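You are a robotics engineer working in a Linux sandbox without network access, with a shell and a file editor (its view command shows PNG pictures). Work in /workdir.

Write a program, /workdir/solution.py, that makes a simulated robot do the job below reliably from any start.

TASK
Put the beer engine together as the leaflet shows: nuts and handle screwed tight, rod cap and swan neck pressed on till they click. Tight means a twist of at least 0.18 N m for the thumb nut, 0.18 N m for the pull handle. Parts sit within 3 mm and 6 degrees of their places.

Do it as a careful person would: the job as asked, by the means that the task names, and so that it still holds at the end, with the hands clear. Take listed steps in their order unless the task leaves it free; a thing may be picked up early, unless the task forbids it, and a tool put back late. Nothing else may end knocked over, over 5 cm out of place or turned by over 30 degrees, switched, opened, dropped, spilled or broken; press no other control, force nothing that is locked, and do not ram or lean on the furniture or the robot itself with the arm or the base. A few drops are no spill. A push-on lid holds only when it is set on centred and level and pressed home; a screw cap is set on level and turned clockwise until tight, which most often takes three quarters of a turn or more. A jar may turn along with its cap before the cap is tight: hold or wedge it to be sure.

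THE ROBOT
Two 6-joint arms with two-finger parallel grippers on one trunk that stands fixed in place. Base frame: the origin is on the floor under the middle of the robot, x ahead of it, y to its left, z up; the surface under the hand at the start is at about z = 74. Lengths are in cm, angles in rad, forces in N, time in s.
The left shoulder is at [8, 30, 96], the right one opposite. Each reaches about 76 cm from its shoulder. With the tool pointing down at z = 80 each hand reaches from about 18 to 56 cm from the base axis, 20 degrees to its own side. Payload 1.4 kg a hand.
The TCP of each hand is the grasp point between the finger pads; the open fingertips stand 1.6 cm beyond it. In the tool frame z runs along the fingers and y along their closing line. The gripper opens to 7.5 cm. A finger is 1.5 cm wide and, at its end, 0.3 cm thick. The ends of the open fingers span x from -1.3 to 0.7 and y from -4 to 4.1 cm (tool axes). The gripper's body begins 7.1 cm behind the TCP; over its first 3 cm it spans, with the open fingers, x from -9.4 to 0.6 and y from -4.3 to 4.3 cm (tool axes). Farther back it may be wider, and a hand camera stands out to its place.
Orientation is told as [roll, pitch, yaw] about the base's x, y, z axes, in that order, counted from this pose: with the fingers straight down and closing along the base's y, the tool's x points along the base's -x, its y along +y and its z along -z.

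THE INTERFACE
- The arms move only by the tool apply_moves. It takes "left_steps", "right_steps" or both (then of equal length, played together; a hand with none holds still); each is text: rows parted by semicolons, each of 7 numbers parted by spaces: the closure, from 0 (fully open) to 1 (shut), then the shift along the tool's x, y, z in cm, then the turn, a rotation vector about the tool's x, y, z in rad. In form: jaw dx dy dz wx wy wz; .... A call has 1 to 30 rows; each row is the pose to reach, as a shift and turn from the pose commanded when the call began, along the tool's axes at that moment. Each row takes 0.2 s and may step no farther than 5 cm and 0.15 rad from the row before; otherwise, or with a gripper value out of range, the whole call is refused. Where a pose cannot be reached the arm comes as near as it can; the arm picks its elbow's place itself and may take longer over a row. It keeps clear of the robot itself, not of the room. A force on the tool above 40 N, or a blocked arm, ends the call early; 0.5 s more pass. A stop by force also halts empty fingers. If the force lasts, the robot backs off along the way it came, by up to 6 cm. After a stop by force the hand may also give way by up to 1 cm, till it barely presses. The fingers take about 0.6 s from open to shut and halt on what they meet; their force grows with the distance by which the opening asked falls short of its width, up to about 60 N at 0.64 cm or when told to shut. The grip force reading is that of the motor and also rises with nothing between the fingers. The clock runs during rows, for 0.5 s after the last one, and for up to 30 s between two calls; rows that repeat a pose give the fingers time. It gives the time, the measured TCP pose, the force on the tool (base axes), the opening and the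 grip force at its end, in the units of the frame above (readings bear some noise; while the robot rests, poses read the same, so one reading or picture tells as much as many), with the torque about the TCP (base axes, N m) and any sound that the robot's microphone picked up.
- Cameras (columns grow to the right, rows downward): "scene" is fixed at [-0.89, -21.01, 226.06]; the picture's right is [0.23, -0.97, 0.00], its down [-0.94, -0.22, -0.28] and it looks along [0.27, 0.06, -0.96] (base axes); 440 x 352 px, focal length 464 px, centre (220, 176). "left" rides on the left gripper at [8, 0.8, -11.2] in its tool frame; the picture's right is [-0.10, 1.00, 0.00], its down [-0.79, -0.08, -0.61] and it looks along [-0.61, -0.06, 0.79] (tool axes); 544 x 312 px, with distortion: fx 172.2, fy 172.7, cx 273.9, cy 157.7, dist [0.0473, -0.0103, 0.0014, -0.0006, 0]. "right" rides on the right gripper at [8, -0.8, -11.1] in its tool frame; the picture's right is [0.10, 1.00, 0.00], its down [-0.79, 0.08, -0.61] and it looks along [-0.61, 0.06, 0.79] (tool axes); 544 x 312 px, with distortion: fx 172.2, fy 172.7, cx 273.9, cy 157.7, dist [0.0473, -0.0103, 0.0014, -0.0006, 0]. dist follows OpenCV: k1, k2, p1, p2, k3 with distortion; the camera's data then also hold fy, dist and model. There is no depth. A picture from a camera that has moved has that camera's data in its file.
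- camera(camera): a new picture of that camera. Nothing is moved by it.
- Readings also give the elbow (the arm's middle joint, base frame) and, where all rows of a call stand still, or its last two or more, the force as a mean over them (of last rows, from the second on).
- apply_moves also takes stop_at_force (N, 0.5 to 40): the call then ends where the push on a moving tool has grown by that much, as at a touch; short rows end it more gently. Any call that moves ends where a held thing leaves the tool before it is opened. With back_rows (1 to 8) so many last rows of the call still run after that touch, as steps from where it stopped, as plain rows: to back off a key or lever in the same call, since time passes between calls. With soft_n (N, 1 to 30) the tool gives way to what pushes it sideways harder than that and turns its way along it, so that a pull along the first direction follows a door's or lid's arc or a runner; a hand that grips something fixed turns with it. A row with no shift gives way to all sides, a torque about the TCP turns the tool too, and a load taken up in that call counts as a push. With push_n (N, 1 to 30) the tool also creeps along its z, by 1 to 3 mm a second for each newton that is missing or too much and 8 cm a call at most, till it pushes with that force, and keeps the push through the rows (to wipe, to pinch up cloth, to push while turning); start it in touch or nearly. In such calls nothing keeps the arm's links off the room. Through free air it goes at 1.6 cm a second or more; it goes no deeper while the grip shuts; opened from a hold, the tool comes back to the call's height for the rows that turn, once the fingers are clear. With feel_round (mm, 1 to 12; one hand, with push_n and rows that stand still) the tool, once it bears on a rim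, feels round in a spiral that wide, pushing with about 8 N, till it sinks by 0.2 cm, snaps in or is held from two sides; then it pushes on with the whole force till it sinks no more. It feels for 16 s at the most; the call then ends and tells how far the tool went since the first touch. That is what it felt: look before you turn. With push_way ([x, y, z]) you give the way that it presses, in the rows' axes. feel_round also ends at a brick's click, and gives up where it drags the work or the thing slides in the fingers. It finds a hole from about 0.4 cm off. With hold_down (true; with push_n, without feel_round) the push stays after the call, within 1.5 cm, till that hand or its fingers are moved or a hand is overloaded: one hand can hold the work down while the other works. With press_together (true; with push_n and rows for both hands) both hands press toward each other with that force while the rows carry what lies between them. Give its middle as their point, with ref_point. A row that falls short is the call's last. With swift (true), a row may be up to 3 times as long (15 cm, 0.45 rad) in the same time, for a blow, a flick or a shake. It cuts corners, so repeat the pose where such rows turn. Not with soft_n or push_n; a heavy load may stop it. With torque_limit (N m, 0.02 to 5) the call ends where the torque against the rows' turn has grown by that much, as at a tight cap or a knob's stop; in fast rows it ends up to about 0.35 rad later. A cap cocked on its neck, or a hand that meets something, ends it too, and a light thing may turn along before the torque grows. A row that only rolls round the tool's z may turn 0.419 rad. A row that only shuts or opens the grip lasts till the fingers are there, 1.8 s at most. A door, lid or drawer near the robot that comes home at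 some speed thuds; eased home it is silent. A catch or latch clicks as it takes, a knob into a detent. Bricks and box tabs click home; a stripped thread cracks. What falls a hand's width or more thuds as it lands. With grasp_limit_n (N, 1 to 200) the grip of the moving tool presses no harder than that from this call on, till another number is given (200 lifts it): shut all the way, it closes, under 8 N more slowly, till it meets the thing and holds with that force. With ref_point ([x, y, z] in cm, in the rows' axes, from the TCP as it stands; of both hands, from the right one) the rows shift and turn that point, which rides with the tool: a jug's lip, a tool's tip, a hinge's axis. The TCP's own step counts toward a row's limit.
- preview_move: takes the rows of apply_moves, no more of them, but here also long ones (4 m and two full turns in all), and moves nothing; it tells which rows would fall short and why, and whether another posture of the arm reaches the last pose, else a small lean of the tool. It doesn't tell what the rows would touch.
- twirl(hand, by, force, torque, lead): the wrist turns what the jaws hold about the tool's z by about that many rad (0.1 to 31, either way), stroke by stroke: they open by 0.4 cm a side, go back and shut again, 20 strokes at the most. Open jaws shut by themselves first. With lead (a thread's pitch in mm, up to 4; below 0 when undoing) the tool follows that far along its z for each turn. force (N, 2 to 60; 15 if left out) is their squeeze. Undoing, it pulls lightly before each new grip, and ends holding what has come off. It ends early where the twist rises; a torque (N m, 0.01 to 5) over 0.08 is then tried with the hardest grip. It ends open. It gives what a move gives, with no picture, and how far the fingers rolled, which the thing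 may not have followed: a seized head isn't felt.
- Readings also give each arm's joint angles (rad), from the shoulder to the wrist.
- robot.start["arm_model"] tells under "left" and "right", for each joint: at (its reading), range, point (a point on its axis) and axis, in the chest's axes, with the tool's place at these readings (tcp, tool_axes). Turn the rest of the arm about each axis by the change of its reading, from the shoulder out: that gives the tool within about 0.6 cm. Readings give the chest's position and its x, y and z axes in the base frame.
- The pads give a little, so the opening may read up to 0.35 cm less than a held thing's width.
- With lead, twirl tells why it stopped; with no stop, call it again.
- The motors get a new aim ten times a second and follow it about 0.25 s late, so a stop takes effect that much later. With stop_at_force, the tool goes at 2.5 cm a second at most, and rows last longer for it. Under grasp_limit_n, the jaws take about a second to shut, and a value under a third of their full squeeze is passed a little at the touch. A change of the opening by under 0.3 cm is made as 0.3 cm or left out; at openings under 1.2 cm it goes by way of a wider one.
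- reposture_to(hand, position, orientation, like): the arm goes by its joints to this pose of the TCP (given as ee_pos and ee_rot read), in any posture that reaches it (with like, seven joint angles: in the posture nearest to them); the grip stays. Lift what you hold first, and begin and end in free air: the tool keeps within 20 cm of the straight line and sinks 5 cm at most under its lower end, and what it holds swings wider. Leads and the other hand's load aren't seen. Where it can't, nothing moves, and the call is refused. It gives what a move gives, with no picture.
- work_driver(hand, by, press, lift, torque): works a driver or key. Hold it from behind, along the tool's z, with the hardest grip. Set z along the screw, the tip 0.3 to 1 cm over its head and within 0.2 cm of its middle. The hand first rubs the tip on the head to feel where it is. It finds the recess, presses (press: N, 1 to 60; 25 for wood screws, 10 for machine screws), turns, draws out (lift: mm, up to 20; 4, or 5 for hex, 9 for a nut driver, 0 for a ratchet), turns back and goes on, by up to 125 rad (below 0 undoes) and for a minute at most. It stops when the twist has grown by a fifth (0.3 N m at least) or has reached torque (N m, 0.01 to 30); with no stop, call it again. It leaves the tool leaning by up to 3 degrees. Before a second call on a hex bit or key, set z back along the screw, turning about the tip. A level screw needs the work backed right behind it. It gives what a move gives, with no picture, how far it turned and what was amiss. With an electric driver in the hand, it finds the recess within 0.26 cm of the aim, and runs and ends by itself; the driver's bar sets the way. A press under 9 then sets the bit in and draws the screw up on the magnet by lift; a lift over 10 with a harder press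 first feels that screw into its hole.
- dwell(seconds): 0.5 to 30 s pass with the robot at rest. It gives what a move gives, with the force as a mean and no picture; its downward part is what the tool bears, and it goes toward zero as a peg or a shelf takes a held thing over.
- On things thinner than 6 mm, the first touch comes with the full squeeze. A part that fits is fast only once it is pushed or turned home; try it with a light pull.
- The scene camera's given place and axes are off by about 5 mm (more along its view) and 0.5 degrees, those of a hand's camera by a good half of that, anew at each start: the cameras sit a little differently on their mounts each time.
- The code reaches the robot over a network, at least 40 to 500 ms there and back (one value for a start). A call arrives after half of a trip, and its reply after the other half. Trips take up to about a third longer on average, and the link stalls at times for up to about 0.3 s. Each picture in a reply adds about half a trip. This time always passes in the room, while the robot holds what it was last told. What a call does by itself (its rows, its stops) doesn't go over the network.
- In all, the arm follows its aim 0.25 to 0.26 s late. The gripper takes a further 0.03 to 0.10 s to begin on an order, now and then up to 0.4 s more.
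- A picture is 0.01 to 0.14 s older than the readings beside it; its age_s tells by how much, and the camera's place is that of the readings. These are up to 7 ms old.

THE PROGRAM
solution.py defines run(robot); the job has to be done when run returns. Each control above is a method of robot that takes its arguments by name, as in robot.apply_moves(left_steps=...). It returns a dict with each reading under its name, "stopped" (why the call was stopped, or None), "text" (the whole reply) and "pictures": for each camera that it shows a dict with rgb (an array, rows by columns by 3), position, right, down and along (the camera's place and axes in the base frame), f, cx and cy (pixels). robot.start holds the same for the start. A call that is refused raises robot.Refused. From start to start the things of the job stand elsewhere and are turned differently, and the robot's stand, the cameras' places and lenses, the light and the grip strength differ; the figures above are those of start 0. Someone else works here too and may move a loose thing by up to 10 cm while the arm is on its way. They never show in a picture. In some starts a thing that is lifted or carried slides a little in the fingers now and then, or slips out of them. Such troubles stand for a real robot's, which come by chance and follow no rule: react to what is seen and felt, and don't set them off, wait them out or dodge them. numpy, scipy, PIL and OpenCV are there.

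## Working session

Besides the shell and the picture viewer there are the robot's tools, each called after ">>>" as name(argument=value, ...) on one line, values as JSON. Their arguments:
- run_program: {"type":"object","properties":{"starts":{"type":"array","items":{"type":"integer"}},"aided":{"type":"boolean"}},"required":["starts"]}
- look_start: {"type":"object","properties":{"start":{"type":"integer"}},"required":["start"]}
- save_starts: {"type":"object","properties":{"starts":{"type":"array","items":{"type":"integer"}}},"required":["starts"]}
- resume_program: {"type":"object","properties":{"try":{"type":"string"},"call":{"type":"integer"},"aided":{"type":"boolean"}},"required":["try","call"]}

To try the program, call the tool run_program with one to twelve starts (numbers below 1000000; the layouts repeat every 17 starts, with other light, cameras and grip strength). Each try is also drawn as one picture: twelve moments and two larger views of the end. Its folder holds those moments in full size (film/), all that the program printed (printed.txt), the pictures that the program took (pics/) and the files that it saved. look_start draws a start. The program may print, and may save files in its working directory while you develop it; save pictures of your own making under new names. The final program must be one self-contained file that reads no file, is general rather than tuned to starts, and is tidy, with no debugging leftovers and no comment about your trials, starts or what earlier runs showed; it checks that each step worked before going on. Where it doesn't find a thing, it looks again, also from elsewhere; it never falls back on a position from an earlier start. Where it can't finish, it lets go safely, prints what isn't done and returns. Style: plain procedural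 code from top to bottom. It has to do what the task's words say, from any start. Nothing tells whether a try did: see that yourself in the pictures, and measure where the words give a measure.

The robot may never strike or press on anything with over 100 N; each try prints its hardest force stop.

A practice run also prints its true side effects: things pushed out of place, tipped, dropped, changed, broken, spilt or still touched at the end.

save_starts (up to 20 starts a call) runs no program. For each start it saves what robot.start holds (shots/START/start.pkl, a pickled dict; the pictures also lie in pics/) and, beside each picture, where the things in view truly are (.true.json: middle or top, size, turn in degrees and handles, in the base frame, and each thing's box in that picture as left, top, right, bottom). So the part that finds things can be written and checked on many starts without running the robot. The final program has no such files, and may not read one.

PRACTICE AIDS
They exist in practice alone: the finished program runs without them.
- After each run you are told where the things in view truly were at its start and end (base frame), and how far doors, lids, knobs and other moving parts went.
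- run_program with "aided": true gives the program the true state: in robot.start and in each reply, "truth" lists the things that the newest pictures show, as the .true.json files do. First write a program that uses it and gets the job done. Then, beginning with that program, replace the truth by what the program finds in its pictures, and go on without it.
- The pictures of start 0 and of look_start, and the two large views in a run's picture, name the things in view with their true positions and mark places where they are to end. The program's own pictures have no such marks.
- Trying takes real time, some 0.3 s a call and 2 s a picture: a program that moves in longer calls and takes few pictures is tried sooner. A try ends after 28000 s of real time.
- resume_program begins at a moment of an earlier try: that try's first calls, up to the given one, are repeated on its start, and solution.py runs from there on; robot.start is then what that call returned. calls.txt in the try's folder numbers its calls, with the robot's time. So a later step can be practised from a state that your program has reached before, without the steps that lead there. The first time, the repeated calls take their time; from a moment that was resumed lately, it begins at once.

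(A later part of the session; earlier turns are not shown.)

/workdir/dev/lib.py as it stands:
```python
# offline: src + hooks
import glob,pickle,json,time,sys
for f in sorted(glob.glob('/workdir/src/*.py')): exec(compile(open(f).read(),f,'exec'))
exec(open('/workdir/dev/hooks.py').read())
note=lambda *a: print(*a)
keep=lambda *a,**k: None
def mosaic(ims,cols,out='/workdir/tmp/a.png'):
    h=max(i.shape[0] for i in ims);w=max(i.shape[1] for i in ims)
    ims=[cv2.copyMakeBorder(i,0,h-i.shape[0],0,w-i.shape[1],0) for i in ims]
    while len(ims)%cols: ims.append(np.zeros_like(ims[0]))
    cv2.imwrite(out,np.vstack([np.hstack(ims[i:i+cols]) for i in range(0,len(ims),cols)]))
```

```bash
cd /workdir && cat src/10_shapes.py src/75_calibrate.py; cat dev/hooks.py; cat tmp/f3.py
```

```text
# ---------------------------------------------------------------- solids

def box(x0, x1, y0, y1, z0, z1, colour, at=np.eye(4)):
    low, high = np.array([x0, y0, z0], float), np.array([x1, y1, z1], float)
    return [SimpleNamespace(round=False, T=at @ pose((low + high) / 2), size=abs(high - low) / 2, bore=0,
                            colour=colour, rims=(1, 1))]


def disc(radius, z0, z1, colour, at=np.eye(4), bore=0, top=None, rims=(1, 1)):
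    """A cylinder, tube or cone along the z of the frame; rims tells which ends show an edge."""
    return [SimpleNamespace(round=True, T=at @ shift(z=(z0 + z1) / 2), bore=bore, colour=colour, rims=rims,
                            size=np.array([radius, radius if top is None else top, (z1 - z0) / 2]))]


def lathe(profile, colour):
    """A smooth body of revolution through (radius, z) pairs."""
    return [solid for (r0, z0), (r1, z1) in zip(profile, profile[1:])
            for solid in disc(r0, z0, z1, colour, top=r1, rims=(0, 0))]


def pipe(points, radius, colour):
    points = np.array(points, float)
    return [solid for a, b in zip(points, points[1:])
            for solid in disc(radius, 0, length(b - a), colour, pose(a, upright_to(b - a)), rims=(0, 0))]


def circle(radius, at, stretch=1.0):
    """The edge of a hole or of an oval, as places and tangents."""
    a = stations(2 * np.pi * radius, 12) * 2 * np.pi
    places = radius * np.stack([np.cos(a), stretch * np.sin(a), 0 * a], 1)
    tangents = unit(np.stack([-np.sin(a), stretch * np.cos(a), 0 * a], 1))
    return np.hstack([carry(at, places), tangents @ at[:3, :3].T])


def line(a, b):
    a, b = np.array(a, float), np.array(b, float)
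    places = a + np.outer(stations(length(b - a), 1), b - a)
    return np.hstack([places, np.tile(unit(b - a), (len(places), 1))])


def stations(span, least):
    """Evenly spread shares of a span, a few millimetres apart."""
    n = max(least, int(round(span / (0.2 + span / 70))))
    return (np.arange(n) + 0.5) / n


def solid_edges(s):
    if s.round:
        return [circle(r, s.T @ shift(z=side * s.size[2]))
                for side, outer, shown in zip((-1, 1), s.size, s.rims) if shown for r in (outer, s.bore) if r]
    corners = np.array([(x, y, z) for x in (-1, 1) for y in (-1, 1) for z in (-1, 1)])
    world = carry(s.T, corners * s.size)
    return [line(world[i], world[j]) for i in range(8) for j in range(i) if i ^ j in (1, 2, 4)]


def solid_flanks(s):
    """Stations along the axis of a round solid: place, axis, radius and taper."""
    share = stations(2 * s.size[2], 1)
    places = carry(s.T, np.outer(2 * share - 1, EZ) * s.size[2])
    radii = s.size[0] + share * (s.size[1] - s.size[0])
    taper = (s.size[1] - s.size[0]) / (2 * s.size[2])
    return np.column_stack([places, np.tile(s.T[:3, 2], (len(share), 1)), radii, 0 * share + taper])


def shape(solids, marks=(), unseen=()):
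    """A body made of solids. Marks are further edges; unseen solids fill space but show no edge."""
    edges = [e for s in solids for e in solid_edges(s)] + list(marks)
    flanks = [solid_flanks(s) for s in solids if s.round]
    every = list(solids) + list(unseen)
    return SimpleNamespace(
        edges=np.vstack(edges + [np.zeros((0, 6))]), flanks=np.vstack(flanks + [np.zeros((0, 8))]),
        T=np.array([s.T for s in every]), size=np.array([s.size for s in every]),
        bore=np.array([s.bore for s in every], float), round=np.array([s.round for s in every]),
        colour=np.array([s.colour for s in every]))


def gather(placed):
    """The solids of several (shape, pose) pairs as one body without edges."""
    body = {k: np.concatenate([getattr(s, k) for s, _ in placed]) for k in ("size", "bore", "round", "colour")}
    return SimpleNamespace(T=np.concatenate([T @ s.T for s, T in placed]), **body)


def merge(placed):
    """Several (shape, pose) pairs as one shape."""
    body = gather(placed)
    body.edges, body.flanks = (np.vstack([np.hstack([carry(T, rows[:, :3]), rows[:, 3:6] @ T[:3, :3].T, rows[:, 6:]])
                                          for rows, T in ((getattr(s, k), T) for s, T in placed)]) for k in ("edges", "flanks"))
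    return body


def subset(body, keep):
    return SimpleNamespace(**{k: getattr(body, k)[keep] for k in ("T", "size", "bore", "round", "colour")})


def distances(body, points):
    """Signed distance of each point (n x 3) from each solid, as solids x n."""
    q = np.abs((points.astype("f4") - body.T[:, None, :3, 3].astype("f4")) @ body.T[:, :3, :3].astype("f4"))
    size, is_round = body.size.astype("f4")[:, None], body.round[:, None]
    radial = np.hypot(q[..., 0], q[..., 1])
    bore = np.where(body.bore > 0, body.bore, -99).astype("f4")[:, None]
    a = np.where(is_round, radial - size[..., :2].max(-1), q[..., 0] - size[..., 0])
    b = np.where(is_round, bore - radial, q[..., 1] - size[..., 1])
    c = q[..., 2] - size[..., 2]
    outside = np.sqrt(np.maximum(a, 0) ** 2 + np.maximum(b, 0) ** 2 + np.maximum(c, 0) ** 2)
    return outside + np.minimum(np.maximum(np.maximum(a, b), c), 0)


def gaps(body, centres, radii, most=2.5):
    """For each set of balls (sets x balls x 3), the least distance from the solids, up to most."""
    flat = centres.reshape(-1, 3).astype("f4")
    radii = np.broadcast_to(radii, centres.shape[:-1]).ravel().astype("f4")
    least, columns, reach = np.full(len(flat), most, "f4"), flat.T.copy(), radii + np.float32(most)
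    half = np.where(body.round[:, None], np.maximum(body.size, body.size[:, [1, 0, 2]]), body.size)
    half, middle = (np.abs(body.T[:, :3, :3]) @ half[..., None])[..., 0].astype("f4"), body.T[:, :3, 3].astype("f4")
    low, high = (columns - reach).min(1, initial=1e3), (columns + reach).max(1, initial=-1e3)
    for i in np.flatnonzero(np.all((middle + half > low) & (middle - half < high), 1)):
        near = np.flatnonzero(np.abs(columns[2] - middle[i, 2]) - reach < half[i, 2])
        for axis in (1, 0):
            near = near[np.abs(columns[axis, near] - middle[i, axis]) - reach[near] < half[i, axis]]
        if len(near):
            least[near] = np.minimum(least[near], distances(subset(body, [i]), flat[near])[0] - radii[near])
    return least.reshape(centres.shape[:-1]).min(-1)


def first_hits(body, eye, targets, swell=0.0):
    """For each solid, the share of the way from the eye at which each sight line enters it."""
    axes = body.T[:, :3, :3]
    o = ((eye - body.T[:, None, :3, 3]) @ axes).astype("f4")
    d = ((targets - eye) @ axes).astype("f4") + np.float32(1e-7)
    size, is_round = np.maximum(body.size + swell, 1e-3).astype("f4")[:, None], body.round[:, None]
    middle, half = -o / d, size / np.abs(d)
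    near, far = middle - half, middle + half
    a = d[..., 0] ** 2 + d[..., 1] ** 2
    closest = -(o[..., 0] * d[..., 0] + o[..., 1] * d[..., 1]) / a
    miss = (o[..., 0] * d[..., 1] - o[..., 1] * d[..., 0]) ** 2 / a
    outer = np.sqrt(np.maximum(size[..., :2].min(-1) ** 2 - miss, 0) / a)
    inner = np.sqrt(np.maximum(np.maximum(body.bore - swell, 0)[:, None] ** 2 * (body.bore > 0)[:, None] - miss, 0) / a)
    enter = np.maximum(np.where(is_round, closest - outer, np.maximum(near[..., 0], near[..., 1])), near[..., 2])
    leave = np.minimum(np.where(is_round, closest + outer, np.minimum(far[..., 0], far[..., 1])), far[..., 2])
    enter = np.where(np.abs(enter - closest) < inner, closest + inner, enter)
    return np.where((enter < leave) & (enter > 0), enter, np.inf)


def outline(body, eye):
    """Edge and silhouette points of a shape with their tangents, for an eye in the shape's frame."""
    centre, axis, radius, taper = np.split(body.flanks, [3, 6, 7], 1)
    view = eye - centre
    along = np.sum(view * axis, 1, keepdims=True)
    across = view - along * axis
    cos = np.clip((radius + taper * along) / (length(across)[:, None] + 1e-9), -1, 1)
    rows = [body.edges]
    for side in (-1, 1):
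        out = cos * unit(across) + side * np.sqrt(1 - cos ** 2) * np.cross(axis, unit(across))
        rows.append(np.hstack([centre + radius * out, unit(axis + taper * out)]))
    real = np.concatenate([np.ones(len(body.edges), bool), np.tile(np.abs(cos[:, 0]) < 0.97, 2)])
    rows = np.vstack(rows)
    return rows[:, :3], rows[:, 3:], real


# ---------------------------------------------------------------- calibration

ARM_DOUBT = np.r_[np.array([0.8, 0.8, 0.8, 3, 3, 3]) * DEG, 0.3, 0.3, 0.3, 0.05, 0.05, 0.05, 0.004, 0.004, 0.004]
ENGINE_DOUBT = np.array([1.5, 1.5, 0, 0, 0, 2.5 * DEG])
SIGHT_DOUBT = np.array([0.13, 0.13, 0.1, 0.005, 0.005, 0.005])
PROBES = np.vstack([np.zeros(36), 1e-3 * np.eye(36)])


def find_mount(arm, views):
    """Finds how a camera truly sits on its hand from the edges of the fingers."""
    sights = [(SimpleNamespace(**{**vars(view), "T": arm.told}), None) for view in views]
    found = fit(sights, finger_shape(OPEN), np.eye(4), arm.told, np.repeat([0.3, 0.005], 3), 4)
    arm.mount = arm.seen_mount = inverse(found.T) @ arm.told
    arm.balls = hand_balls(arm.mount)


def arm_errors(arm, x):
    """An arm's joint offsets, base and camera mount for one or many sets of standard normal numbers.

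    The readings are close to the truth in the arm's home pose, which ties the base to the offsets.
    """
    own = x[..., 6:21] if arm.side == "left" else x[..., 21:]
    offsets, base, mount = np.split(own * ARM_DOUBT, [6, 9], -1)
    home = links(arm.side, joints(arm.side, arm.home) + offsets)[-1]
    return offsets, pose(base + arm.home[:3, 3] - home[..., :3, 3]), arm.seen_mount @ twist(mount)


def engine_from(arm, read, x):
    """The engine's pose in the frame of a hand's camera, by the calibration numbers x."""
    offsets, base, mount = arm_errors(arm, x)
    tool = base @ links(arm.side, joints(arm.side, read) + offsets)[-1]
    return inverse(tool @ mount) @ world.guess @ twist(x[..., :6] * ENGINE_DOUBT)


def sight_engine(view):
    """Finds the engine in a view and notes where the camera was; gives the camera's true pose or None."""
    guesses = engine_from(view.arm, view.read, world.errors + PROBES)
    slope = untwist(inverse(guesses[0]) @ guesses[1:]).T / 1e-3
    play = np.linalg.cholesky(slope @ world.doubt @ slope.T + np.diag((1.3 * SIGHT_DOUBT) ** 2))
    T, (hiding, body) = view.T @ guesses[0], landmark(view)
    found = fit([(view, hiding)], body, T, T, play, 5)
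    world.sightings.pop(view.read.tobytes(), None)
    if found.score < 0.3 or found.count < 120:
        return None
    world.sightings[view.read.tobytes()] = view.arm, view.read, inverse(found.T) @ view.T
    return world.engine @ inverse(found.T) @ view.T


def calibrate():
    """Fits the engine's pose and the errors of both arms to all sightings of the engine."""
    for _ in range(3 if world.sightings else 0):
        errors = np.stack([untwist(camera @ engine_from(arm, read, world.errors + PROBES)) / SIGHT_DOUBT
                           for arm, read, camera in world.sightings.values()], 1)
        errors /= np.sqrt(1 + np.mean(errors[0] ** 2, 1, keepdims=True) / 4 * (len(world.sightings) > 4))
        errors = errors.reshape(len(PROBES), -1)
        A = (errors[1:] - errors[0]).T / 1e-3
        world.doubt = np.linalg.inv(A.T @ A + np.eye(36))
        world.errors = world.errors - world.doubt @ (A.T @ errors[0] + world.errors)
    engine = world.guess @ twist(world.errors[:6] * ENGINE_DOUBT)
    for part in world.things:
        if part.placed:
            part.T = engine @ inverse(world.engine) @ part.T
    world.engine = engine
    for arm in world.arms:
        arm.offsets, arm.base, arm.mount = arm_errors(arm, world.errors)
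        arm.stand = arm.base


def engine_views(arm, count, ranges, heights):
    """Pictures of the engine with the wrist turned in many ways."""
    tools, eyes = viewpoints(arm, world.engine[:3, 3] + 6 * EZ, ranges, heights, obstacles(arm=arm), (-40, 0, 40))
    q = angles(arm, tools) * (2, 1, 1, 1, 1, 0.7)
    near = 1 / length(eyes - world.engine[:3, 3]) ** 2
    chosen = [np.argmax(near / (1 + length(q - np.median(q, 0))))]
    while len(chosen) < count:
        chosen.append(np.argmax(near * length(q[:, None] - q[chosen]).min(1)))
    views = []
    while chosen:
        travel(arm, tools[chosen.pop(np.argmin(pace(tools[chosen], now(arm))))])
        views.append(look(arm))
    return views


# ================================================================ DEV LAYER
import os, pickle, time, traceback, copy, glob
np.set_printoptions(precision=2, suppress=True, linewidth=200)
DEV = SimpleNamespace(n=0, t=0, log=None, truth={}, t0=time.time(), snaps=0, quiet=False)
BOSS=[(57.4,-13),(52.5,16),(51.6,17.2),(63,8),(58.5,3),(62,-3),(57.5,8),(56.5,-2),(60,7),(62.5,-2),(57.5,3),(57,-13),(56,1),(57,7),(62.5,9),(62.5,-12),(62.5,-13)]

def note(*a):
    if DEV.log is None: DEV.log = open('log.txt', 'a')
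    print(f'[{DEV.n} {DEV.t:.0f}s {time.time()-DEV.t0:.0f}r]', *a, file=DEV.log, flush=True)

def six(T):
    v = untwist(T); return f'{v[:3]} {np.degrees(v[3:]).round(1)}'

def eng(T):
    L = inverse(world.engine) @ T
    return f'{L[:3,3]} z{np.degrees(L[:2,2]).round(1)} yaw{np.degrees(heading(L)):.1f}'

def keep_truth(r):
    tr = r.get('truth') if isinstance(r, dict) else None
    if tr:
        tr = tr['things'] if isinstance(tr, dict) else tr
        DEV.last = tr
        for name in {t['name'] for t in tr}:
            new = [t for t in tr if t['name'] == name]
            old = DEV.truth.get(name, [])
            if name == 'thumb nut' and len(new) == 1 and old:
                old = sorted(old, key=lambda t: -length(np.array(t['centre']) - new[0]['centre']))
                if len(old) == 2 or length(np.array(old[0]['centre']) - new[0]['centre']) > 1: new = new + old[:1]
            DEV.truth[name] = new

def truth_of(part):
    c = centre_of(part)[:3, 3]
    ts = [t for t in getattr(DEV, 'last', []) if t['name'] == part.name]
    if not ts: return ''
    t = min(ts, key=lambda t: length(t['centre'] - c))
    return f"est-true {c - t['centre']} true tilt {t['tilt']} yaw {t['yaw']} (est {np.degrees(heading(part.T)):.0f}) z {t['foot_top_z']}"

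_call = call
def call(name, **a):
    r = _call(name, **a)
    DEV.n += 1; DEV.t = r.get('t', DEV.t); keep_truth(r)
    if name != 'camera':
        side = 'left' if 'left_steps' in a or a.get('hand') == 'left' else 'right'; arm = world.arms[side == 'right']
        opts = {k: v for k, v in a.items() if not k.endswith('_steps')}
        rows = a.get(side + '_steps', '').count(';') + 1
        extra = [l for l in r['text'].split('\n') if l.strip() and not l.startswith(('t:', 'left_', 'right_', 'chest')) and 'joints allow' not in l]
        if not DEV.quiet or r['stopped']:
            note('  .', side[0], rows, opts or '', 'at', (inverse(world.engine) @ now(arm))[:3, 3] if hasattr(world, 'engine') else '', 'F', arm.force.round().astype(int), 'w', arm.width, r['stopped'] or '', ' '.join(extra)[:260])
    return r

_prepare = prepare
def prepare(picture):
    v = _prepare(picture); v.picture = picture; return v

def crop(view, focus, half, drawn=(), n=360):
    eye = view.T[:3, 3]; d = unit(focus - eye); r = unit(np.cross(d, EZ)); dn = np.cross(d, r); D = length(focus - eye)
    g = np.linspace(-half, half, n); P = focus + g[None, :, None] * r + g[:, None, None] * dn
    uv = project(view, P).astype('f4')
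    im = cv2.remap(view.picture['rgb'][:, :, ::-1], uv[..., 0], uv[..., 1], cv2.INTER_LANCZOS4)
    im = np.ascontiguousarray((255 * (im / 255.) ** .7).astype('u1'))
    for k, (body, T, cov) in enumerate(drawn):
        _, pts, _, _ = seen_edges(view, body, T, cov)
        for p in pts:
            w = (p - eye) * D / ((p - eye) @ d); u, v = (np.array([w @ r, w @ dn]) / half + 1) / 2 * (n - 1)
            if 0 <= u < n - 1 and 0 <= v < n - 1: im[int(v):int(v)+2, int(u):int(u)+2] = [(0, 255, 0), (0, 255, 255), (255, 0, 255), (255, 255, 0)][k % 4]
    return im

def snap(tag, views, focus, half, things=()):
    os.makedirs('snaps', exist_ok=True)
    ims = [crop(v, focus, half, [(BASE, world.engine, cover(v, BASE)) if t is BASE else (t.shape, t.T, cover(v, t)) for t in things if t is not None]) for v in views]
    im = np.ascontiguousarray(np.hstack(ims)); cv2.putText(im, f'{DEV.n} {tag}', (3, 13), 0, .45, (0, 255, 0), 1)
    DEV.snaps += 1
    cv2.imwrite(f'snaps/{DEV.n:04d}_{DEV.snaps%10}_{tag.replace(" ", "_")}.jpg', im, [1, 92])

def freeze(obj):
    class P(pickle.Pickler):
        def persistent_id(self, o):
            return ids.get(id(o))
    ids = {id(world.robot): ('robot',), id(BASE): ('BASE',), id(PEG_BOARD): ('PEG_BOARD',), id(PARTS_BLOCK): ('PARTS_BLOCK',)}
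    for name, k in KINDS.items(): ids[id(k)] = ('kind', name); ids[id(k.shape)] = ('shape', name)
    def gather_views(o):
        if isinstance(o, (list, tuple)): [gather_views(x) for x in o]
        elif isinstance(o, dict): [gather_views(x) for x in o.values()]
        elif hasattr(o, 'slant'):
            for f in ('rgb', 'gx', 'gy', 'slant'): ids[id(getattr(o, f))] = ('none',)
    gather_views(obj); gather_views(list(vars(world).values()))
    import io; b = io.BytesIO(); P(b).dump(obj); return b.getvalue()

def thaw(path, robot=None):
    class U(pickle.Unpickler):
        def persistent_load(self, k):
            return {'robot': lambda: robot, 'none': lambda: None, 'kind': lambda: KINDS[k[1]], 'shape': lambda: KINDS[k[1]].shape}.get(k[0], lambda: globals()[k[0]])()
    d = U(open(path, 'rb')).load()
    vars(world).clear(); vars(world).update(d['world']); DEV.n = d['n']; DEV.truth = d.get('truth', {}); DEV.last = d.get('last', [])
    def mend(o):
        if isinstance(o, (list, tuple)): [mend(x) for x in o]
        elif isinstance(o, dict): [mend(x) for x in o.values()]
        elif hasattr(o, 'slant') and o.slant is None:
            v = _prepare(o.picture)
            for f in ('rgb', 'gx', 'gy', 'slant'): setattr(o, f, getattr(v, f))
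    world.chance = np.random.default_rng(0)
    for t in world.things:
        if getattr(t, 'kind', None): t.shape = t.kind.shape
    for a in world.arms:
        for k, v in dict(synced=9, bearing=0, way_back=None).items(): vars(a).setdefault(k, v)
        a.balls = hand_balls(a.mount)
    for t in world.things:
        for k, v in dict(failures=[], doubts=0, lift=(getattr(t, 'sunk', 0) + 2.5) * EZ, lean=.025 if getattr(t, 'sunk', 0) else .008).items(): vars(t).setdefault(k, v)
    mend(d); return d

def keep(tag, **extra):
    os.makedirs('ck', exist_ok=True)
    open(f'ck/{DEV.n:04d}_{tag.replace(" ", "_")}.pkl', 'wb').write(freeze(dict(world=vars(world), n=DEV.n, truth=DEV.truth, last=getattr(DEV, 'last', []), **extra)))

def true_T(t):
    n=t['name']; c=np.array(t['centre'],float); R=spin(EZ,t['yaw']*DEG)
    if n not in KINDS: return pose((c[0],c[1],74))@R
    k=KINDS[n]
    if n=='pivot pin': R=R@SIDEWAYS
    elif t['tilt']>20: R=R@spin(EY,-t['tilt']*DEG)
    return pose(c)@R@pose(-k.middle)

def things_of(truth):
    out=[]
    for t in truth:
        k=KINDS.get(t['name'])
        out.append(new_thing(t['name'],k.shape if k else {'peg board':PEG_BOARD,'parts block':PARTS_BLOCK}.get(t['name']) or shape([],unseen=box(-t['size'][0]/2,t['size'][0]/2,-t['size'][1]/2,t['size'][1]/2,0,t['size'][2],GLASS)),true_T(t)))
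        sunk={'swan neck':1.8,'pull handle':1.4}.get(t['name'],0)
        if sunk: out[-1].lift=(sunk+2.5)*EZ; out[-1].lean=.025
    return out

def wrap_fn(name, after):
    if name not in globals(): return
    f = globals()[name]
    def g(*a, **k):
        r = f(*a, **k); after(r, *a, **k); return r
    globals()[name] = g

def _sight(r, view, part, *a, **k):
    note('sight', part.name, f'score {r.score:.2f}', r.counts, 'x', r.x.round(1), 'stand', (view.arm.stand @ inverse(view.arm.base))[:3, 3], truth_of(part))
    snap('sight ' + part.name, [view], centre_of(part)[:3, 3], max(2.5, .7 * part.kind.span.max()), [part])
    keep('v sight ' + part.name, views=[view], part=part)
wrap_fn('sight', _sight)
wrap_fn('sight_engine', lambda r, view: note('engine seen', view.arm.side, None if r is None else six(inverse(view.T) @ r)))

def _load(r, arm, view):
    part = arm.load; part.T = view.tool @ part.in_hand
    note('load', part.name, f'score {r.score:.2f}', r.counts, 'x', r.x, truth_of(part))
    snap('load ' + part.name, [view], centre_of(part)[:3, 3], max(2.5, .7 * part.kind.span.max()), [part])
    keep('v load ' + part.name, views=[view], part=part)
wrap_fn('check_load', _load)

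def _measure(r, arm, support=None, *a, **k):
    part = arm.load
    if k.get('afresh') and hasattr(DEV, 'G'): note('INHAND', part.name, six(pose((part.in_hand @ pose(part.kind.middle))[:3, 3] - (inverse(DEV.G) @ pose(part.kind.middle))[:3, 3], (part.in_hand @ DEV.G)[:3, :3])))
    note('measure', part.name, eng(part.T), 'scores', r.scores, r.counts, 'x', np.abs(r.x[:24]).reshape(4, 6).max(1).round(1), truth_of(part), ('| sup ' + eng(support.T)) if support else '')
    snap('measure ' + part.name, r.views, part.T[:3, 3], max(4, .55 * part.kind.span[:2].max()), [part, BASE, support])
    keep('v measure ' + part.name, views=r.views, part=part, support=support)
wrap_fn('measure', _measure)

def _plan(m, part, *a, **k):
    T = inverse(world.engine) @ m.place @ m.G; DEV.G = m.G
    note('PLAN', part.name, m.arm.side, f'score {m.score:.2f} final {m.final} width {m.width} tilt {np.degrees(np.arccos(np.clip(-T[2,2],-1,1))):.0f} az {np.degrees(np.arctan2(-T[0,2],T[1,2])):.0f} G', m.G[:3, 3])
wrap_fn('plan_move', _plan)

def _seat(r, part):
    note('CHECK', part.name, eng(part.T), 'scores', r.scores, truth_of(part))
    snap('check ' + part.name, r.views, centre_of(part)[:3, 3], max(4, .6 * part.kind.span.max()), [part, BASE])
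    keep('v check ' + part.name, views=r.views, part=part)
wrap_fn('check_seat', _seat)

_play = play_rows
def play_rows(arm, aims, jaws=None, **o):
    before = arm.aim; r = _play(arm, aims, jaws, **o)
    with open('moves.txt', 'a') as f:
        print(DEV.n, int(arm.side == 'right'), int(arm.load is not None), len(aims), *np.r_[joints(arm.side, np.concatenate([before[None], aims])[-2]), joints(arm.side, arm.aim), joints(arm.side, arm.read), arm.force, arm.torque].round(5), file=f)
    return r
exec(open('/workdir/dev/lib.py').read())
out,TT=pickle.load(open('tmp/col.pkl','rb'))
look_closer=lambda *a:None
for f in sorted(TT):
    if f.split('start')[1].split('/')[0] not in sys.argv[1].split(','): continue
    d=thaw(f); views=d['views']; world.things=[]; t0=time.time()
    for v in views: v.focal,v.centre,v.dist=np.float32(v.focal),np.float32(v.centre),np.float32(v.dist)
    tt=[(n,T) for n,T in TT[f] if not np.isnan(T).any()]+[(k.split()[-1],true_T(t)) for k,v in DEV.truth.items() if 'leaf' in k or 'tin' in k for t in v]
    world.table=table_top((17,-76),(100,76)); E=world.engine; world.engine=shift(z=-74)
    raw=[copy.copy(v) for v in views[:12]]
    for v in raw: v.T=v.read@v.arm.seen_mount; v.hands=[(v.hands[0][0],v.read)]+v.hands[1:]
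    sc=prepare(d['scene'].picture); sc.hands=[s for a in world.arms for s in arm_body(a)]; en=new_thing('engine',BASE,None); line=[]
    for tr in (raw,):
        read_colours(tr); x=examine(tr,en,guesses(tr,en),(.7,.7,0,0,0,.04))[0]; line.append(f'{x.score:.2f} {x.colour:.2f} {six(inverse(E)@x.T)}')
    print(f[5:17],*line); world.engine=E
    find_things(views); line=[]
    for th in world.things:
        c=th.kind.middle if th.kind else np.zeros(3); T=th.T
        e=min([(length(carry(T,[c])-carry(U,[c]))[0],np.degrees(length(untwist(inverse(U)@T@(th.kind.spins if th.kind else ROUND if 'tin' in th.name else ROUND[:1]))[:,3:]).min())) for n,U in tt if n==th.name] or [(0,0)])
        line.append(th.name.split()[-1]+(f':{th.merit:.2f}' if hasattr(th,'merit') else '')+'?'*(not th.sure)+(f'<<{e[0]:.1f},{e[1]:.0f}>>' if e[0]>.6 or e[1]>6 else ''))
    print('  ',*[l for l in line if ':' in l or '<' in l],len(line),f'{time.time()-t0:.0f}s',flush=True)
```

```bash
cd /workdir && cat src/50_hand.py; cat dev/ed.py dev/build.py dev/sum.py; ls runs | tail -12
```

```text
# ---------------------------------------------------------------- the hands

OPEN = 7.5
LOWEST = np.array([-2.0, -1.53, 0.42, -1.53, -1.53, -2.05])
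HIGHEST = np.array([2.0, 2.05, 3.0, 1.53, 1.53, 2.05])
LIMBS = {1: [(0, 0, z, 4.2) for z in (9, 15, 21, 26)],
         2: [(-4, 0, 2, 4)] + [(-6, 0, z, 3.8) for z in (6, 11, 16, 20.5, 24.5)],
         3: [(0, 0, 3, 3.6), (0, 0, 7.4, 3.2), (-3.5, 0, 7.4, 3.3), (-7, 0, 7.4, 3.3)]}


def finger_section(z):
    """Front, back and thickness of a finger at this place along the tool's z."""
    levels = (-7, -5, -4, -2, -0.8, 1.55)
    return (np.interp(z, levels, (0.65, 0.65, 0.65, 0.65, 0.65, 0.47)),
            np.interp(z, levels, (-9.4, -5.5, -4.37, -3.1, -2.32, -0.59)),
            np.interp(z, levels, (2.3, 2.29, 1.86, 1.0, 0.61, 0.36)))


def finger_room(z):
    """Like finger_section, for the room that a finger needs, which is more than shows of it."""
    levels = (-6.3, -5.3, -4.7, -4, -3.25, -2.6, -1.6, 0.3, 1.55)
    return (np.interp(z, levels, (1.0, 1.0, 1.0, 0.9, 0.8, 0.8, 0.68, 0.65, 0.5)),
            np.interp(z, levels, (-9.4, -9.3, -7.8, -6.4, -5.2, -4.5, -3.5, -1.8, -0.7)),
            np.interp(z, levels, (2.5, 2.5, 2.45, 1.9, 1.7, 1.6, 0.85, 0.5, 0.36)))


def hand_balls(mount):
    """Balls that fill a hand, as x, y, z, radius and the side that they go to when the jaws open."""
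    rows, z = [], 1.4
    while z > -6.3:
        front, back, thick = finger_room(z)
        r = thick / 2
        spots = np.linspace(back + 1.15 * r, front - r, int((front - back - thick) / (1.4 * r)) + 2)
        rows += [(x, side * r, z, r, side) for x in spots for side in (-1, 1)]
        z -= 1.25 * r
    rows += [(x, y, -8.05, 1.85, 0) for x in np.linspace(-7.8, -0.7, 5) for y in np.linspace(-2.9, 2.9, 4)]
    rows += [(-4.4, 0, z, 3.3, 0) for z in (-12, -15, -18)]
    camera = mount[:3, 3] - 0.9 * mount[:3, 2]
    rows += [(*camera, 1.5, 0)] + [(*(camera + s * ((-2, 0, -13) - camera)), 0.8, 0) for s in (0.25, 0.45, 0.65)]
    return np.array(rows)


def hand_solids(width, mount):
    solids = box(-9.4, 0.65, -4.4, 4.4, -6, -10, BLACK) + disc(3, -20, -10, BLACK, shift(-4.4))
    levels = (1.6, 0.8, 0, -1, -2, -3, -4, -5, -6)
    for side in (-1, 1):
        for z0, z1 in zip(levels, levels[1:]):
            front, back, thick = finger_section(z1)
            solids += box(back, front, side * width / 2, side * (width / 2 + thick), z0, z1, BLACK)
    camera = mount @ shift(z=-1.2)
    return solids + box(-1.1, 1.1, -1.1, 1.1, -1, 1, BLACK, camera) + pipe([camera[:3, 3], (-2, 0, -13)], 0.5, BLACK)


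def finger_shape(width):
    """The edges of the fingers that the hand's own camera sees."""
    marks = []
    for side in (-1, 1):
        outer = [(x, side * (width / 2 + thick), z) for x, thick, z in
                 ((0.47, 0.36, 1.55), (0.65, 0.61, -0.8), (0.65, 1.0, -2), (0.65, 2.29, -5))]
        inner = [(x, side * (width / 2 + thick), z) for x, thick, z in
                 ((-4.37, 0, -4), (-2.47, 0, -1), (-0.59, 0, 1.55), (0.47, 0, 1.55), (0.74, 0.22, -5))]
        marks += [line(a, b) for chain in (outer, inner) for a, b in zip(chain, chain[1:])]
        marks.append(line((-1.2, side * width / 2, -5.89), (0.4, side * width / 2, -5.89)))
    return shape([], marks, box(-1, 0, -1, 1, -14, -13, BLACK))


def jaw_balls(arm, width):
    """The hand's balls in the tool's frame, for one or many openings."""
    return arm.balls[:, :3] + np.multiply.outer(np.asarray(width) / 2, arm.balls[:, 4:] * EY)


def limb_balls(arm, q):
    frames = links(arm.side, q)
    centres = [carry(arm.stand @ frames[k], np.array(rows)[:, :3]) for k, rows in LIMBS.items()]
    return np.concatenate(centres, -2), np.array([row[3] for rows in LIMBS.values() for row in rows])


def pad_points(deepest):
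    """Points on a finger's inner face, from its tip back to this place along the tool's z."""
    return np.array([(x, 0, z) for z in np.arange(1.45, deepest, -0.12)
                     for x in np.arange(finger_section(z)[0] - 0.1, finger_section(z)[1] + 0.1, -0.12)])


def grips(kind, arm):
    """The ways to hold a kind of part: tool poses in the part's frame, widths and worth."""
    if arm.side in kind.grips:
        return kind.grips[arm.side]
    pad = pad_points(-2)
    tilts = spin(EY, -np.r_[-180:20:10, 20:70:5, 70:180:10] * DEG) @ pose(axes=DOWN)
    hands = (tilts[:, None] @ pose([(0.2, 0, -0.7), (0.1, 0, -1.15)])).reshape(-1, 4, 4)
    found = []
    for closing, width, worth, points in kind.sites:
        frames = pose(axes=[upright_to(sign * closing) for sign in (1, -1)]) @ SIDEWAYS
        if closing[2] == 0:
            frames = spin(EZ, np.arctan2(-closing[0], closing[1]) + np.array([0, np.pi]))
        frames = frames[:1] if len(kind.spins) > 2 else frames
        G = (pose(points)[:, None, None] @ frames[:, None] @ hands).reshape(-1, 4, 4)
        G = G[gaps(kind.shape, carry(G, jaw_balls(arm, width + 0.3)), arm.balls[:, 3], 0.2) > 0.03]
        errors = pose([(x, 0, z) for x, z in ((-0.2, 0), (0.2, 0), (0, 0.2), (0.2, 0.2), (-0.2, 0.2))])
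        fingers = carry(G[:, None] @ errors, jaw_balls(arm, width + 0.3)).reshape(-1, len(arm.balls), 3)
        safe = (gaps(kind.shape, fingers, arm.balls[:, 3], 0.2) > 0.03).reshape(len(G), len(errors))
        worth, hold = worth * 0.7 ** np.sum(~safe, 1), np.ones(len(G))
        for side in (-1, 1):
            spots = carry(G, pad + side * width / 2 * EY)
            touch = gaps(kind.shape, spots.reshape(-1, 1, 3), 0, 0.1).reshape(len(G), len(pad)) < 0.025
            count = touch.sum(1) + 1e-6
            spread = touch @ np.sum(pad ** 2, 1) / count - np.sum((touch @ pad / count[:, None]) ** 2, 1)
            hold = np.minimum(hold, (count > 5) * np.sqrt(np.sqrt(np.abs(spread)) / 0.45))
        found.append((G[hold > 0], np.full(np.sum(hold > 0), width), (worth * hold)[hold > 0]))
    kind.grips[arm.side] = [np.concatenate(column) for column in zip(*found)]
    return kind.grips[arm.side]
def sub(path, old, new, count=1):
    path=path if path.startswith('/') else '/workdir/'+path
    s=open(path).read(); assert old in s, (path, old); open(path,'w').write(s.replace(old,new,count))
def put(path, name, new):
    """replace top-level def name by new text"""
    import re
    path=path if path.startswith('/') else '/workdir/'+path
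    s=open(path).read(); m=re.search(r'^def '+name+r'\(.*?(?=^\S|\Z)',s[:],re.S|re.M) 
    a=m.start(); m2=re.search(r'^[^\s)]',s[a+4:].split('\n',1)[1],re.M); head=a+4+len(s[a+4:].split('\n',1)[0])+1
    b=head+m2.start() if m2 else len(s)
    open(path,'w').write(s[:a]+(new.strip('\n')+('\n\n\n' if m2 else '\n') if new.strip() else '')+s[b:])
#!/usr/bin/env python3
# build.py            -> final solution (src only)
# build.py main.py [K=V ...] -> src + dev hooks + that main
import sys,glob
s=''.join(open(f).read() for f in sorted(glob.glob('/workdir/src/*.py')))
if len(sys.argv)>1:
    s+=open('/workdir/dev/hooks.py').read()+'\n'+''.join(f"{a.split('=')[0]} = {a.split('=',1)[1]}\n" for a in sys.argv[2:])+open(sys.argv[1]).read()
compile(s,'solution.py','exec'); open('/workdir/solution.py','w').write(s); print(len(s.split('\n')),'lines')
#!/usr/bin/env python3
# sum.py run : one line per step
import sys,glob,re
r=sys.argv[1].split(':')
for run in sorted(glob.glob(f'/workdir/runs/{int(r[0]):03d}_'+(f'start{r[1]}' if len(r)>1 else '*'))):
    out=[];cur=None
    for l in open(run+'/log.txt'):
        m=re.match(r'\[(\d+) (\d+)s \d+r\] (.*)',l)
        if not m: continue
        t=m[3]
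        if t.startswith('STEP'): cur=dict(k=t.split()[1],n=m[1],m=0,p='',t=0,h=''); out.append(cur)
        if not cur: continue
        if t.startswith('measure'): cur['m']+=1
        if t.startswith('PLAN'): cur['p']+=re.search(r' (l|r)(eft|ight) ',t)[1]
        if t.startswith('PRINT') and 'done' not in t: cur['t']+=1
        h=re.search(r'heard: (\w+)',t)
        if h and h[1]!='snap': cur['h']+='/'+h[1]
    print(run.split('_')[-1],' '.join(f"{c['k']}@{c['n']}:{c['p']}{c['m']}{'!'*c['t']}{c['h']}" for c in out))
035_start9
036_start12
037_start9
038_start0
038_start1
038_start13
038_start15
038_start16
038_start3
038_start5
038_start6
038_start8
```

```bash
cd /workdir && cat dev/tilt.py; python3 dev/tilt.py 038 | cut -c1-420; grep -h "PLAN" runs/038_start{1,5,3}/log.txt | cut -c1-130
```

```text
import re,glob,sys,numpy as np
for run in sorted(glob.glob(f'/workdir/runs/{sys.argv[1]}*')):
    cur=None;o=[]
    for l in open(run+'/log.txt'):
        m=re.search(r'measure ([a-z ]+) \[.*?\] z\[ *(\S+) +(\S+) *\].*true tilt (\d+)',l)
        if m:
            if m[1]!=cur: cur=m[1]; o.append([cur.split()[-1]])
            o[-1].append(f'{np.hypot(float(m[2]),float(m[3])):.0f}/{m[4]}')
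        m=re.search(r'SEATED [a-z ]+ (\S+)',l)
        if m: o[-1].append(f'S{m[1]}')
    if len(o)>3: print(run[-10:],' | '.join(' '.join(x[:16]+[y for y in x[16:] if y[0]=='S']) for x in o if x[0] not in('ring','pin')))
038_start1 poppet 1/1 0/1 0/0 2/0 S-0.08 | cylinder 0/1 1/1 0/0 0/0 S0.21 | piston 1/1 0/1 0/0 0/0 0/0 1/0 S0.11 | head 1/1 2/1 0/1 0/2 0/2 0/2 0/1 1/1 S0.05 | nut 0/0 0/1 1/1 0/0 S0.64 1/0 0/0 0/1 1/0 S0.69 1/0 | bush 0/1 0/1 0/1 0/1 0/2 0/2 0/1 1/2 1/1 S0.11 | arm 2/1 1/3 1/3 1/3 0/2 1/1 S0.14 | cap 0/0 0/0 0/1 S0.62 1/0 | catcher 1/0 0/1 0/1 0/1 S0.03 | neck 1/2 1/1 0/1 1/0 S0.79 3/1 0/1 0/1 0/1 0/1 1/1 S-0.07 4/4
038_start3 poppet 1/1 0/1 1/2 1/2 1/0 S0.11 | cylinder 1/1 1/1 0/1 0/0 1/0 S0.06 | piston 1/1 0/1 1/1 0/1 0/0 1/0 S0.05 | head 1/1 1/1 0/0 0/1 0/0 0/1 0/1 0/1 1/1 S0.05 | nut 5/0 0/5 1/5 1/5 1/7 S0.82 1/7 1/0 0/1 1/1 1/0 S0.66 0/0 | bush 0/0 0/0 0/0 0/0 1/0 0/0 0/0 0/0 0/1 0/1 S0.22 | arm 7/1 1/5 1/6 1/6 1/7 1/7 1/7 0/6 1/7 0/6 0/7 0/6 0/7 0/7 1/8 S0.24 | cap 2/1 0/2 0/3 S0.54 1/1 | catcher 10/10 10/10 10/10 12/11 14
038_start5 poppet 1/0 0/1 0/0 0/0 S-0.06 | cylinder 1/1 0/2 0/2 0/2 S0.19 | piston 1/1 1/1 0/1 0/1 1/1 2/3 S0.17 | head 2/1 1/1 1/1 1/1 1/1 0/0 0/1 0/1 1/1 0/0 S0.09 | nut 2/0 0/2 0/2 0/2 1/1 0/1 0/2 0/1 S0.8 1/0 1/0 0/1 0/2 0/1 2/1 S0.82 | bush 1/1 1/2 0/1 0/0 0/0 0/0 0/0 0/0 0/1 0/0 1/0 0/1 0/1 1/0 0/1 S0.17 | arm 1/3 1/3 0/3 0/3 0/2 0/2 S0.18 | cap 1/0 0/1 0/1 S0.49 0/1 | catcher 9/10 9/11 10/12 10/12 10/12 S0.12 
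[61 105s 117r] PLAN sealing ring left score 0.16 final True width 0.53 tilt 51 az -98 G [-0.95 -2.63  1.51]
[92 155s 185r] PLAN inlet poppet left score 0.76 final True width 1.28 tilt 50 az -75 G [-0.95  0.    3.21]
[126 204s 251r] PLAN pump cylinder left score 1.07 final True width 5.44 tilt 25 az -10 G [-0.58  0.    7.  ]
[157 246s 312r] PLAN piston left score 1.10 final True width 0.96 tilt 30 az -45 G [-0.66  0.    6.95]
[205 306s 405r] PLAN cylinder head left score 1.08 final True width 5.58 tilt 50 az -0 G [-0.    3.25  1.96]
[259 371s 497r] PLAN thumb nut left score 0.83 final True width 2.6 tilt 20 az 20 G [-0.43  0.    2.19]
[331 566s 741r] PLAN thumb nut left score 0.84 final True width 2.6 tilt 20 az -15 G [-0.43  0.    2.19]
[506 1036s 1487r] PLAN gland bush left score 0.63 final True width 2.4 tilt 20 az -85 G [0.3  0.   3.11]
[561 1095s 1612r] PLAN rocker arm right score 0.58 final False width 4.3 tilt 0 az -0 G [-0.    0.1   2.75]
[577 1120s 1639r] PLAN rocker arm left score 1.09 final True width 4.3 tilt 45 az -0 G [-0.   -0.64  2.75]
[622 1178s 1721r] PLAN rod cap left score 0.92 final True width 1.84 tilt 25 az -15 G [-0.58  0.    2.1 ]
[659 1221s 1799r] PLAN pivot pin right score 0.30 final True width 1.64 tilt 57 az 40 G [0.82 0.   6.62]
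[699 1276s 1870r] PLAN drip catcher left score 1.07 final True width 5.6 tilt 20 az -90 G [0.3  0.   2.41]
[729 1314s 1921r] PLAN swan neck left score 1.09 final True width 0.88 tilt 60 az -0 G [-0.   -1.05  8.99]
[808 1407s 2137r] PLAN swan neck left score 0.76 final True width 0.88 tilt 90 az -0 G [-0.   -1.15 10.9 ]
[872 1487s 2267r] PLAN swan neck right score 1.10 final True width 0.88 tilt 80 az 45 G [ 0.51 -0.51  8.42]
[935 1573s 2463r] PLAN swan neck left score 1.08 final True width 0.88 tilt 55 az 30 G [ 0.5  -0.87  9.08]
[979 1626s 2565r] PLAN pump clip right score 0.55 final False width 0.34 tilt 10 az -40 G [ 1.88 -3.02  5.35]
[995 1652s 2593r] PLAN pump clip left score 1.04 final True width 0.34 tilt 65 az -90 G [-0.72 -3.02  7.01]
[1050 1712s 2680r] PLAN pull handle right score 1.09 final True width 3.64 tilt 70 az 65 G [-1.11  0.   13.7 ]
[1211 1881s 2946r] PLAN pull handle left score 1.08 final True width 3.64 tilt 55 az -5 G [-0.69  0.   13.64]
[61 107s 124r] PLAN sealing ring right score 0.15 final True width 0.53 tilt 60 az -20 G [-0.95  2.63  1.51]
[93 147s 185r] PLAN inlet poppet left score 0.74 final True width 1.28 tilt 55 az -75 G [-1.    0.    3.13]
[128 195s 250r] PLAN pump cylinder left score 1.09 final True width 5.44 tilt 60 az -25 G [-1.05  0.    6.49]
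[158 233s 304r] PLAN piston left score 1.08 final True width 0.96 tilt 60 az -30 G [-1.05  0.    8.99]
[210 295s 414r] PLAN cylinder head right score 0.78 final True width 5.58 tilt 40 az -0 G [-0.   -4.02  2.12]
[269 364s 512r] PLAN thumb nut right score 0.16 final True width 2.6 tilt 55 az 10 G [-1.    0.    2.18]
[371 653s 888r] PLAN thumb nut right score 0.86 final True width 2.6 tilt 50 az 50 G [-0.95  0.    1.96]
[701 1331s 2343r] PLAN gland bush right score 0.64 final True width 2.4 tilt 45 az 25 G [-0.88  0.    2.74]
[812 1438s 2638r] PLAN rocker arm right score 0.58 final False width 2.4 tilt 20 az 60 G [ 0.49 -0.    2.85]
[828 1464s 2668r] PLAN rocker arm right score 1.08 final True width 4.3 tilt 45 az -0 G [-0.   -0.64  2.75]
[869 1508s 2758r] PLAN rod cap right score 0.87 final True width 1.84 tilt 50 az 25 G [-0.95  0.    2.06]
[907 1553s 2856r] PLAN pivot pin right score 0.32 final True width 1.64 tilt 30 az 0 G [0.95 0.   6.46]
[951 1604s 2934r] PLAN drip catcher left score 0.63 final True width 5.6 tilt 46 az -80 G [1.36 0.   2.25]
[986 1644s 2987r] PLAN swan neck left score 1.10 final True width 0.88 tilt 65 az -0 G [-0.   -1.08 11.4 ]
[1043 1705s 3120r] PLAN pump clip right score 0.39 final False width 0.34 tilt 50 az 80 G [-1.54 -3.02  5.  ]
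[1059 1729s 3146r] PLAN pump clip right score 0.75 final True width 0.34 tilt 70 az 86 G [ 0.59 -3.02  7.33]
[1103 1778s 3238r] PLAN pull handle right score 1.09 final True width 3.64 tilt 70 az 45 G [-0.73  0.   13.45]
[61 110s 124r] PLAN sealing ring left score 0.27 final True width 0.53 tilt 52 az -57 G [-0.95  2.63  1.51]
[90 158s 188r] PLAN inlet poppet left score 0.75 final True width 1.28 tilt 55 az -75 G [-1.    0.    3.13]
[126 204s 252r] PLAN pump cylinder left score 1.08 final True width 5.44 tilt 50 az -25 G [-0.95  0.    6.66]
[157 254s 303r] PLAN pump cylinder left score 1.08 final True width 5.44 tilt 50 az -25 G [-0.95  0.    6.66]
[193 309s 380r] PLAN piston left score 1.09 final True width 0.96 tilt 50 az -20 G [-0.95  0.    9.16]
[239 371s 478r] PLAN cylinder head right score 0.37 final True width 5.58 tilt 55 az -0 G [-0.   -5.2   1.88]
[295 451s 589r] PLAN thumb nut left score 0.29 final True width 2.6 tilt 50 az 10 G [-0.95  0.    1.96]
[379 709s 893r] PLAN thumb nut left score 0.87 final True width 2.6 tilt 45 az -5 G [-0.88  0.    2.04]
[656 1353s 2090r] PLAN gland bush left score 0.64 final True width 2.4 tilt 45 az -20 G [-0.88  0.    2.74]
[724 1434s 2253r] PLAN rocker arm right score 0.54 final False width 2.4 tilt 25 az -20 G [-0.58  0.    2.2 ]
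[742 1467s 2300r] PLAN rocker arm right score 1.02 final True width 4.3 tilt 55 az -0 G [-0.   -0.69  2.64]
[965 1722s 2642r] PLAN rocker arm right score 0.97 final True width 4.3 tilt 90 az -0 G [-0.   -1.15  2.3 ]
[1074 1847s 2881r] PLAN rod cap left score 0.87 final True width 1.84 tilt 50 az -20 G [-0.95  0.    2.06]
[1109 1895s 2975r] PLAN pivot pin right score 0.30 final True width 1.64 tilt 56 az 53 G [0.95 0.   6.46]
[1154 1958s 3081r] PLAN drip catcher left score 0.57 final True width 5.6 tilt 46 az -80 G [1.36 0.   2.25]
[1232 2053s 3205r] PLAN swan neck left score 1.10 final True width 0.88 tilt 60 az -0 G [-0.   -1.05  8.99]
[1281 2120s 3344r] PLAN pump clip right score 0.33 final True width 6.86 tilt 65 az -0 G [-0.   -4.1   4.85]
```

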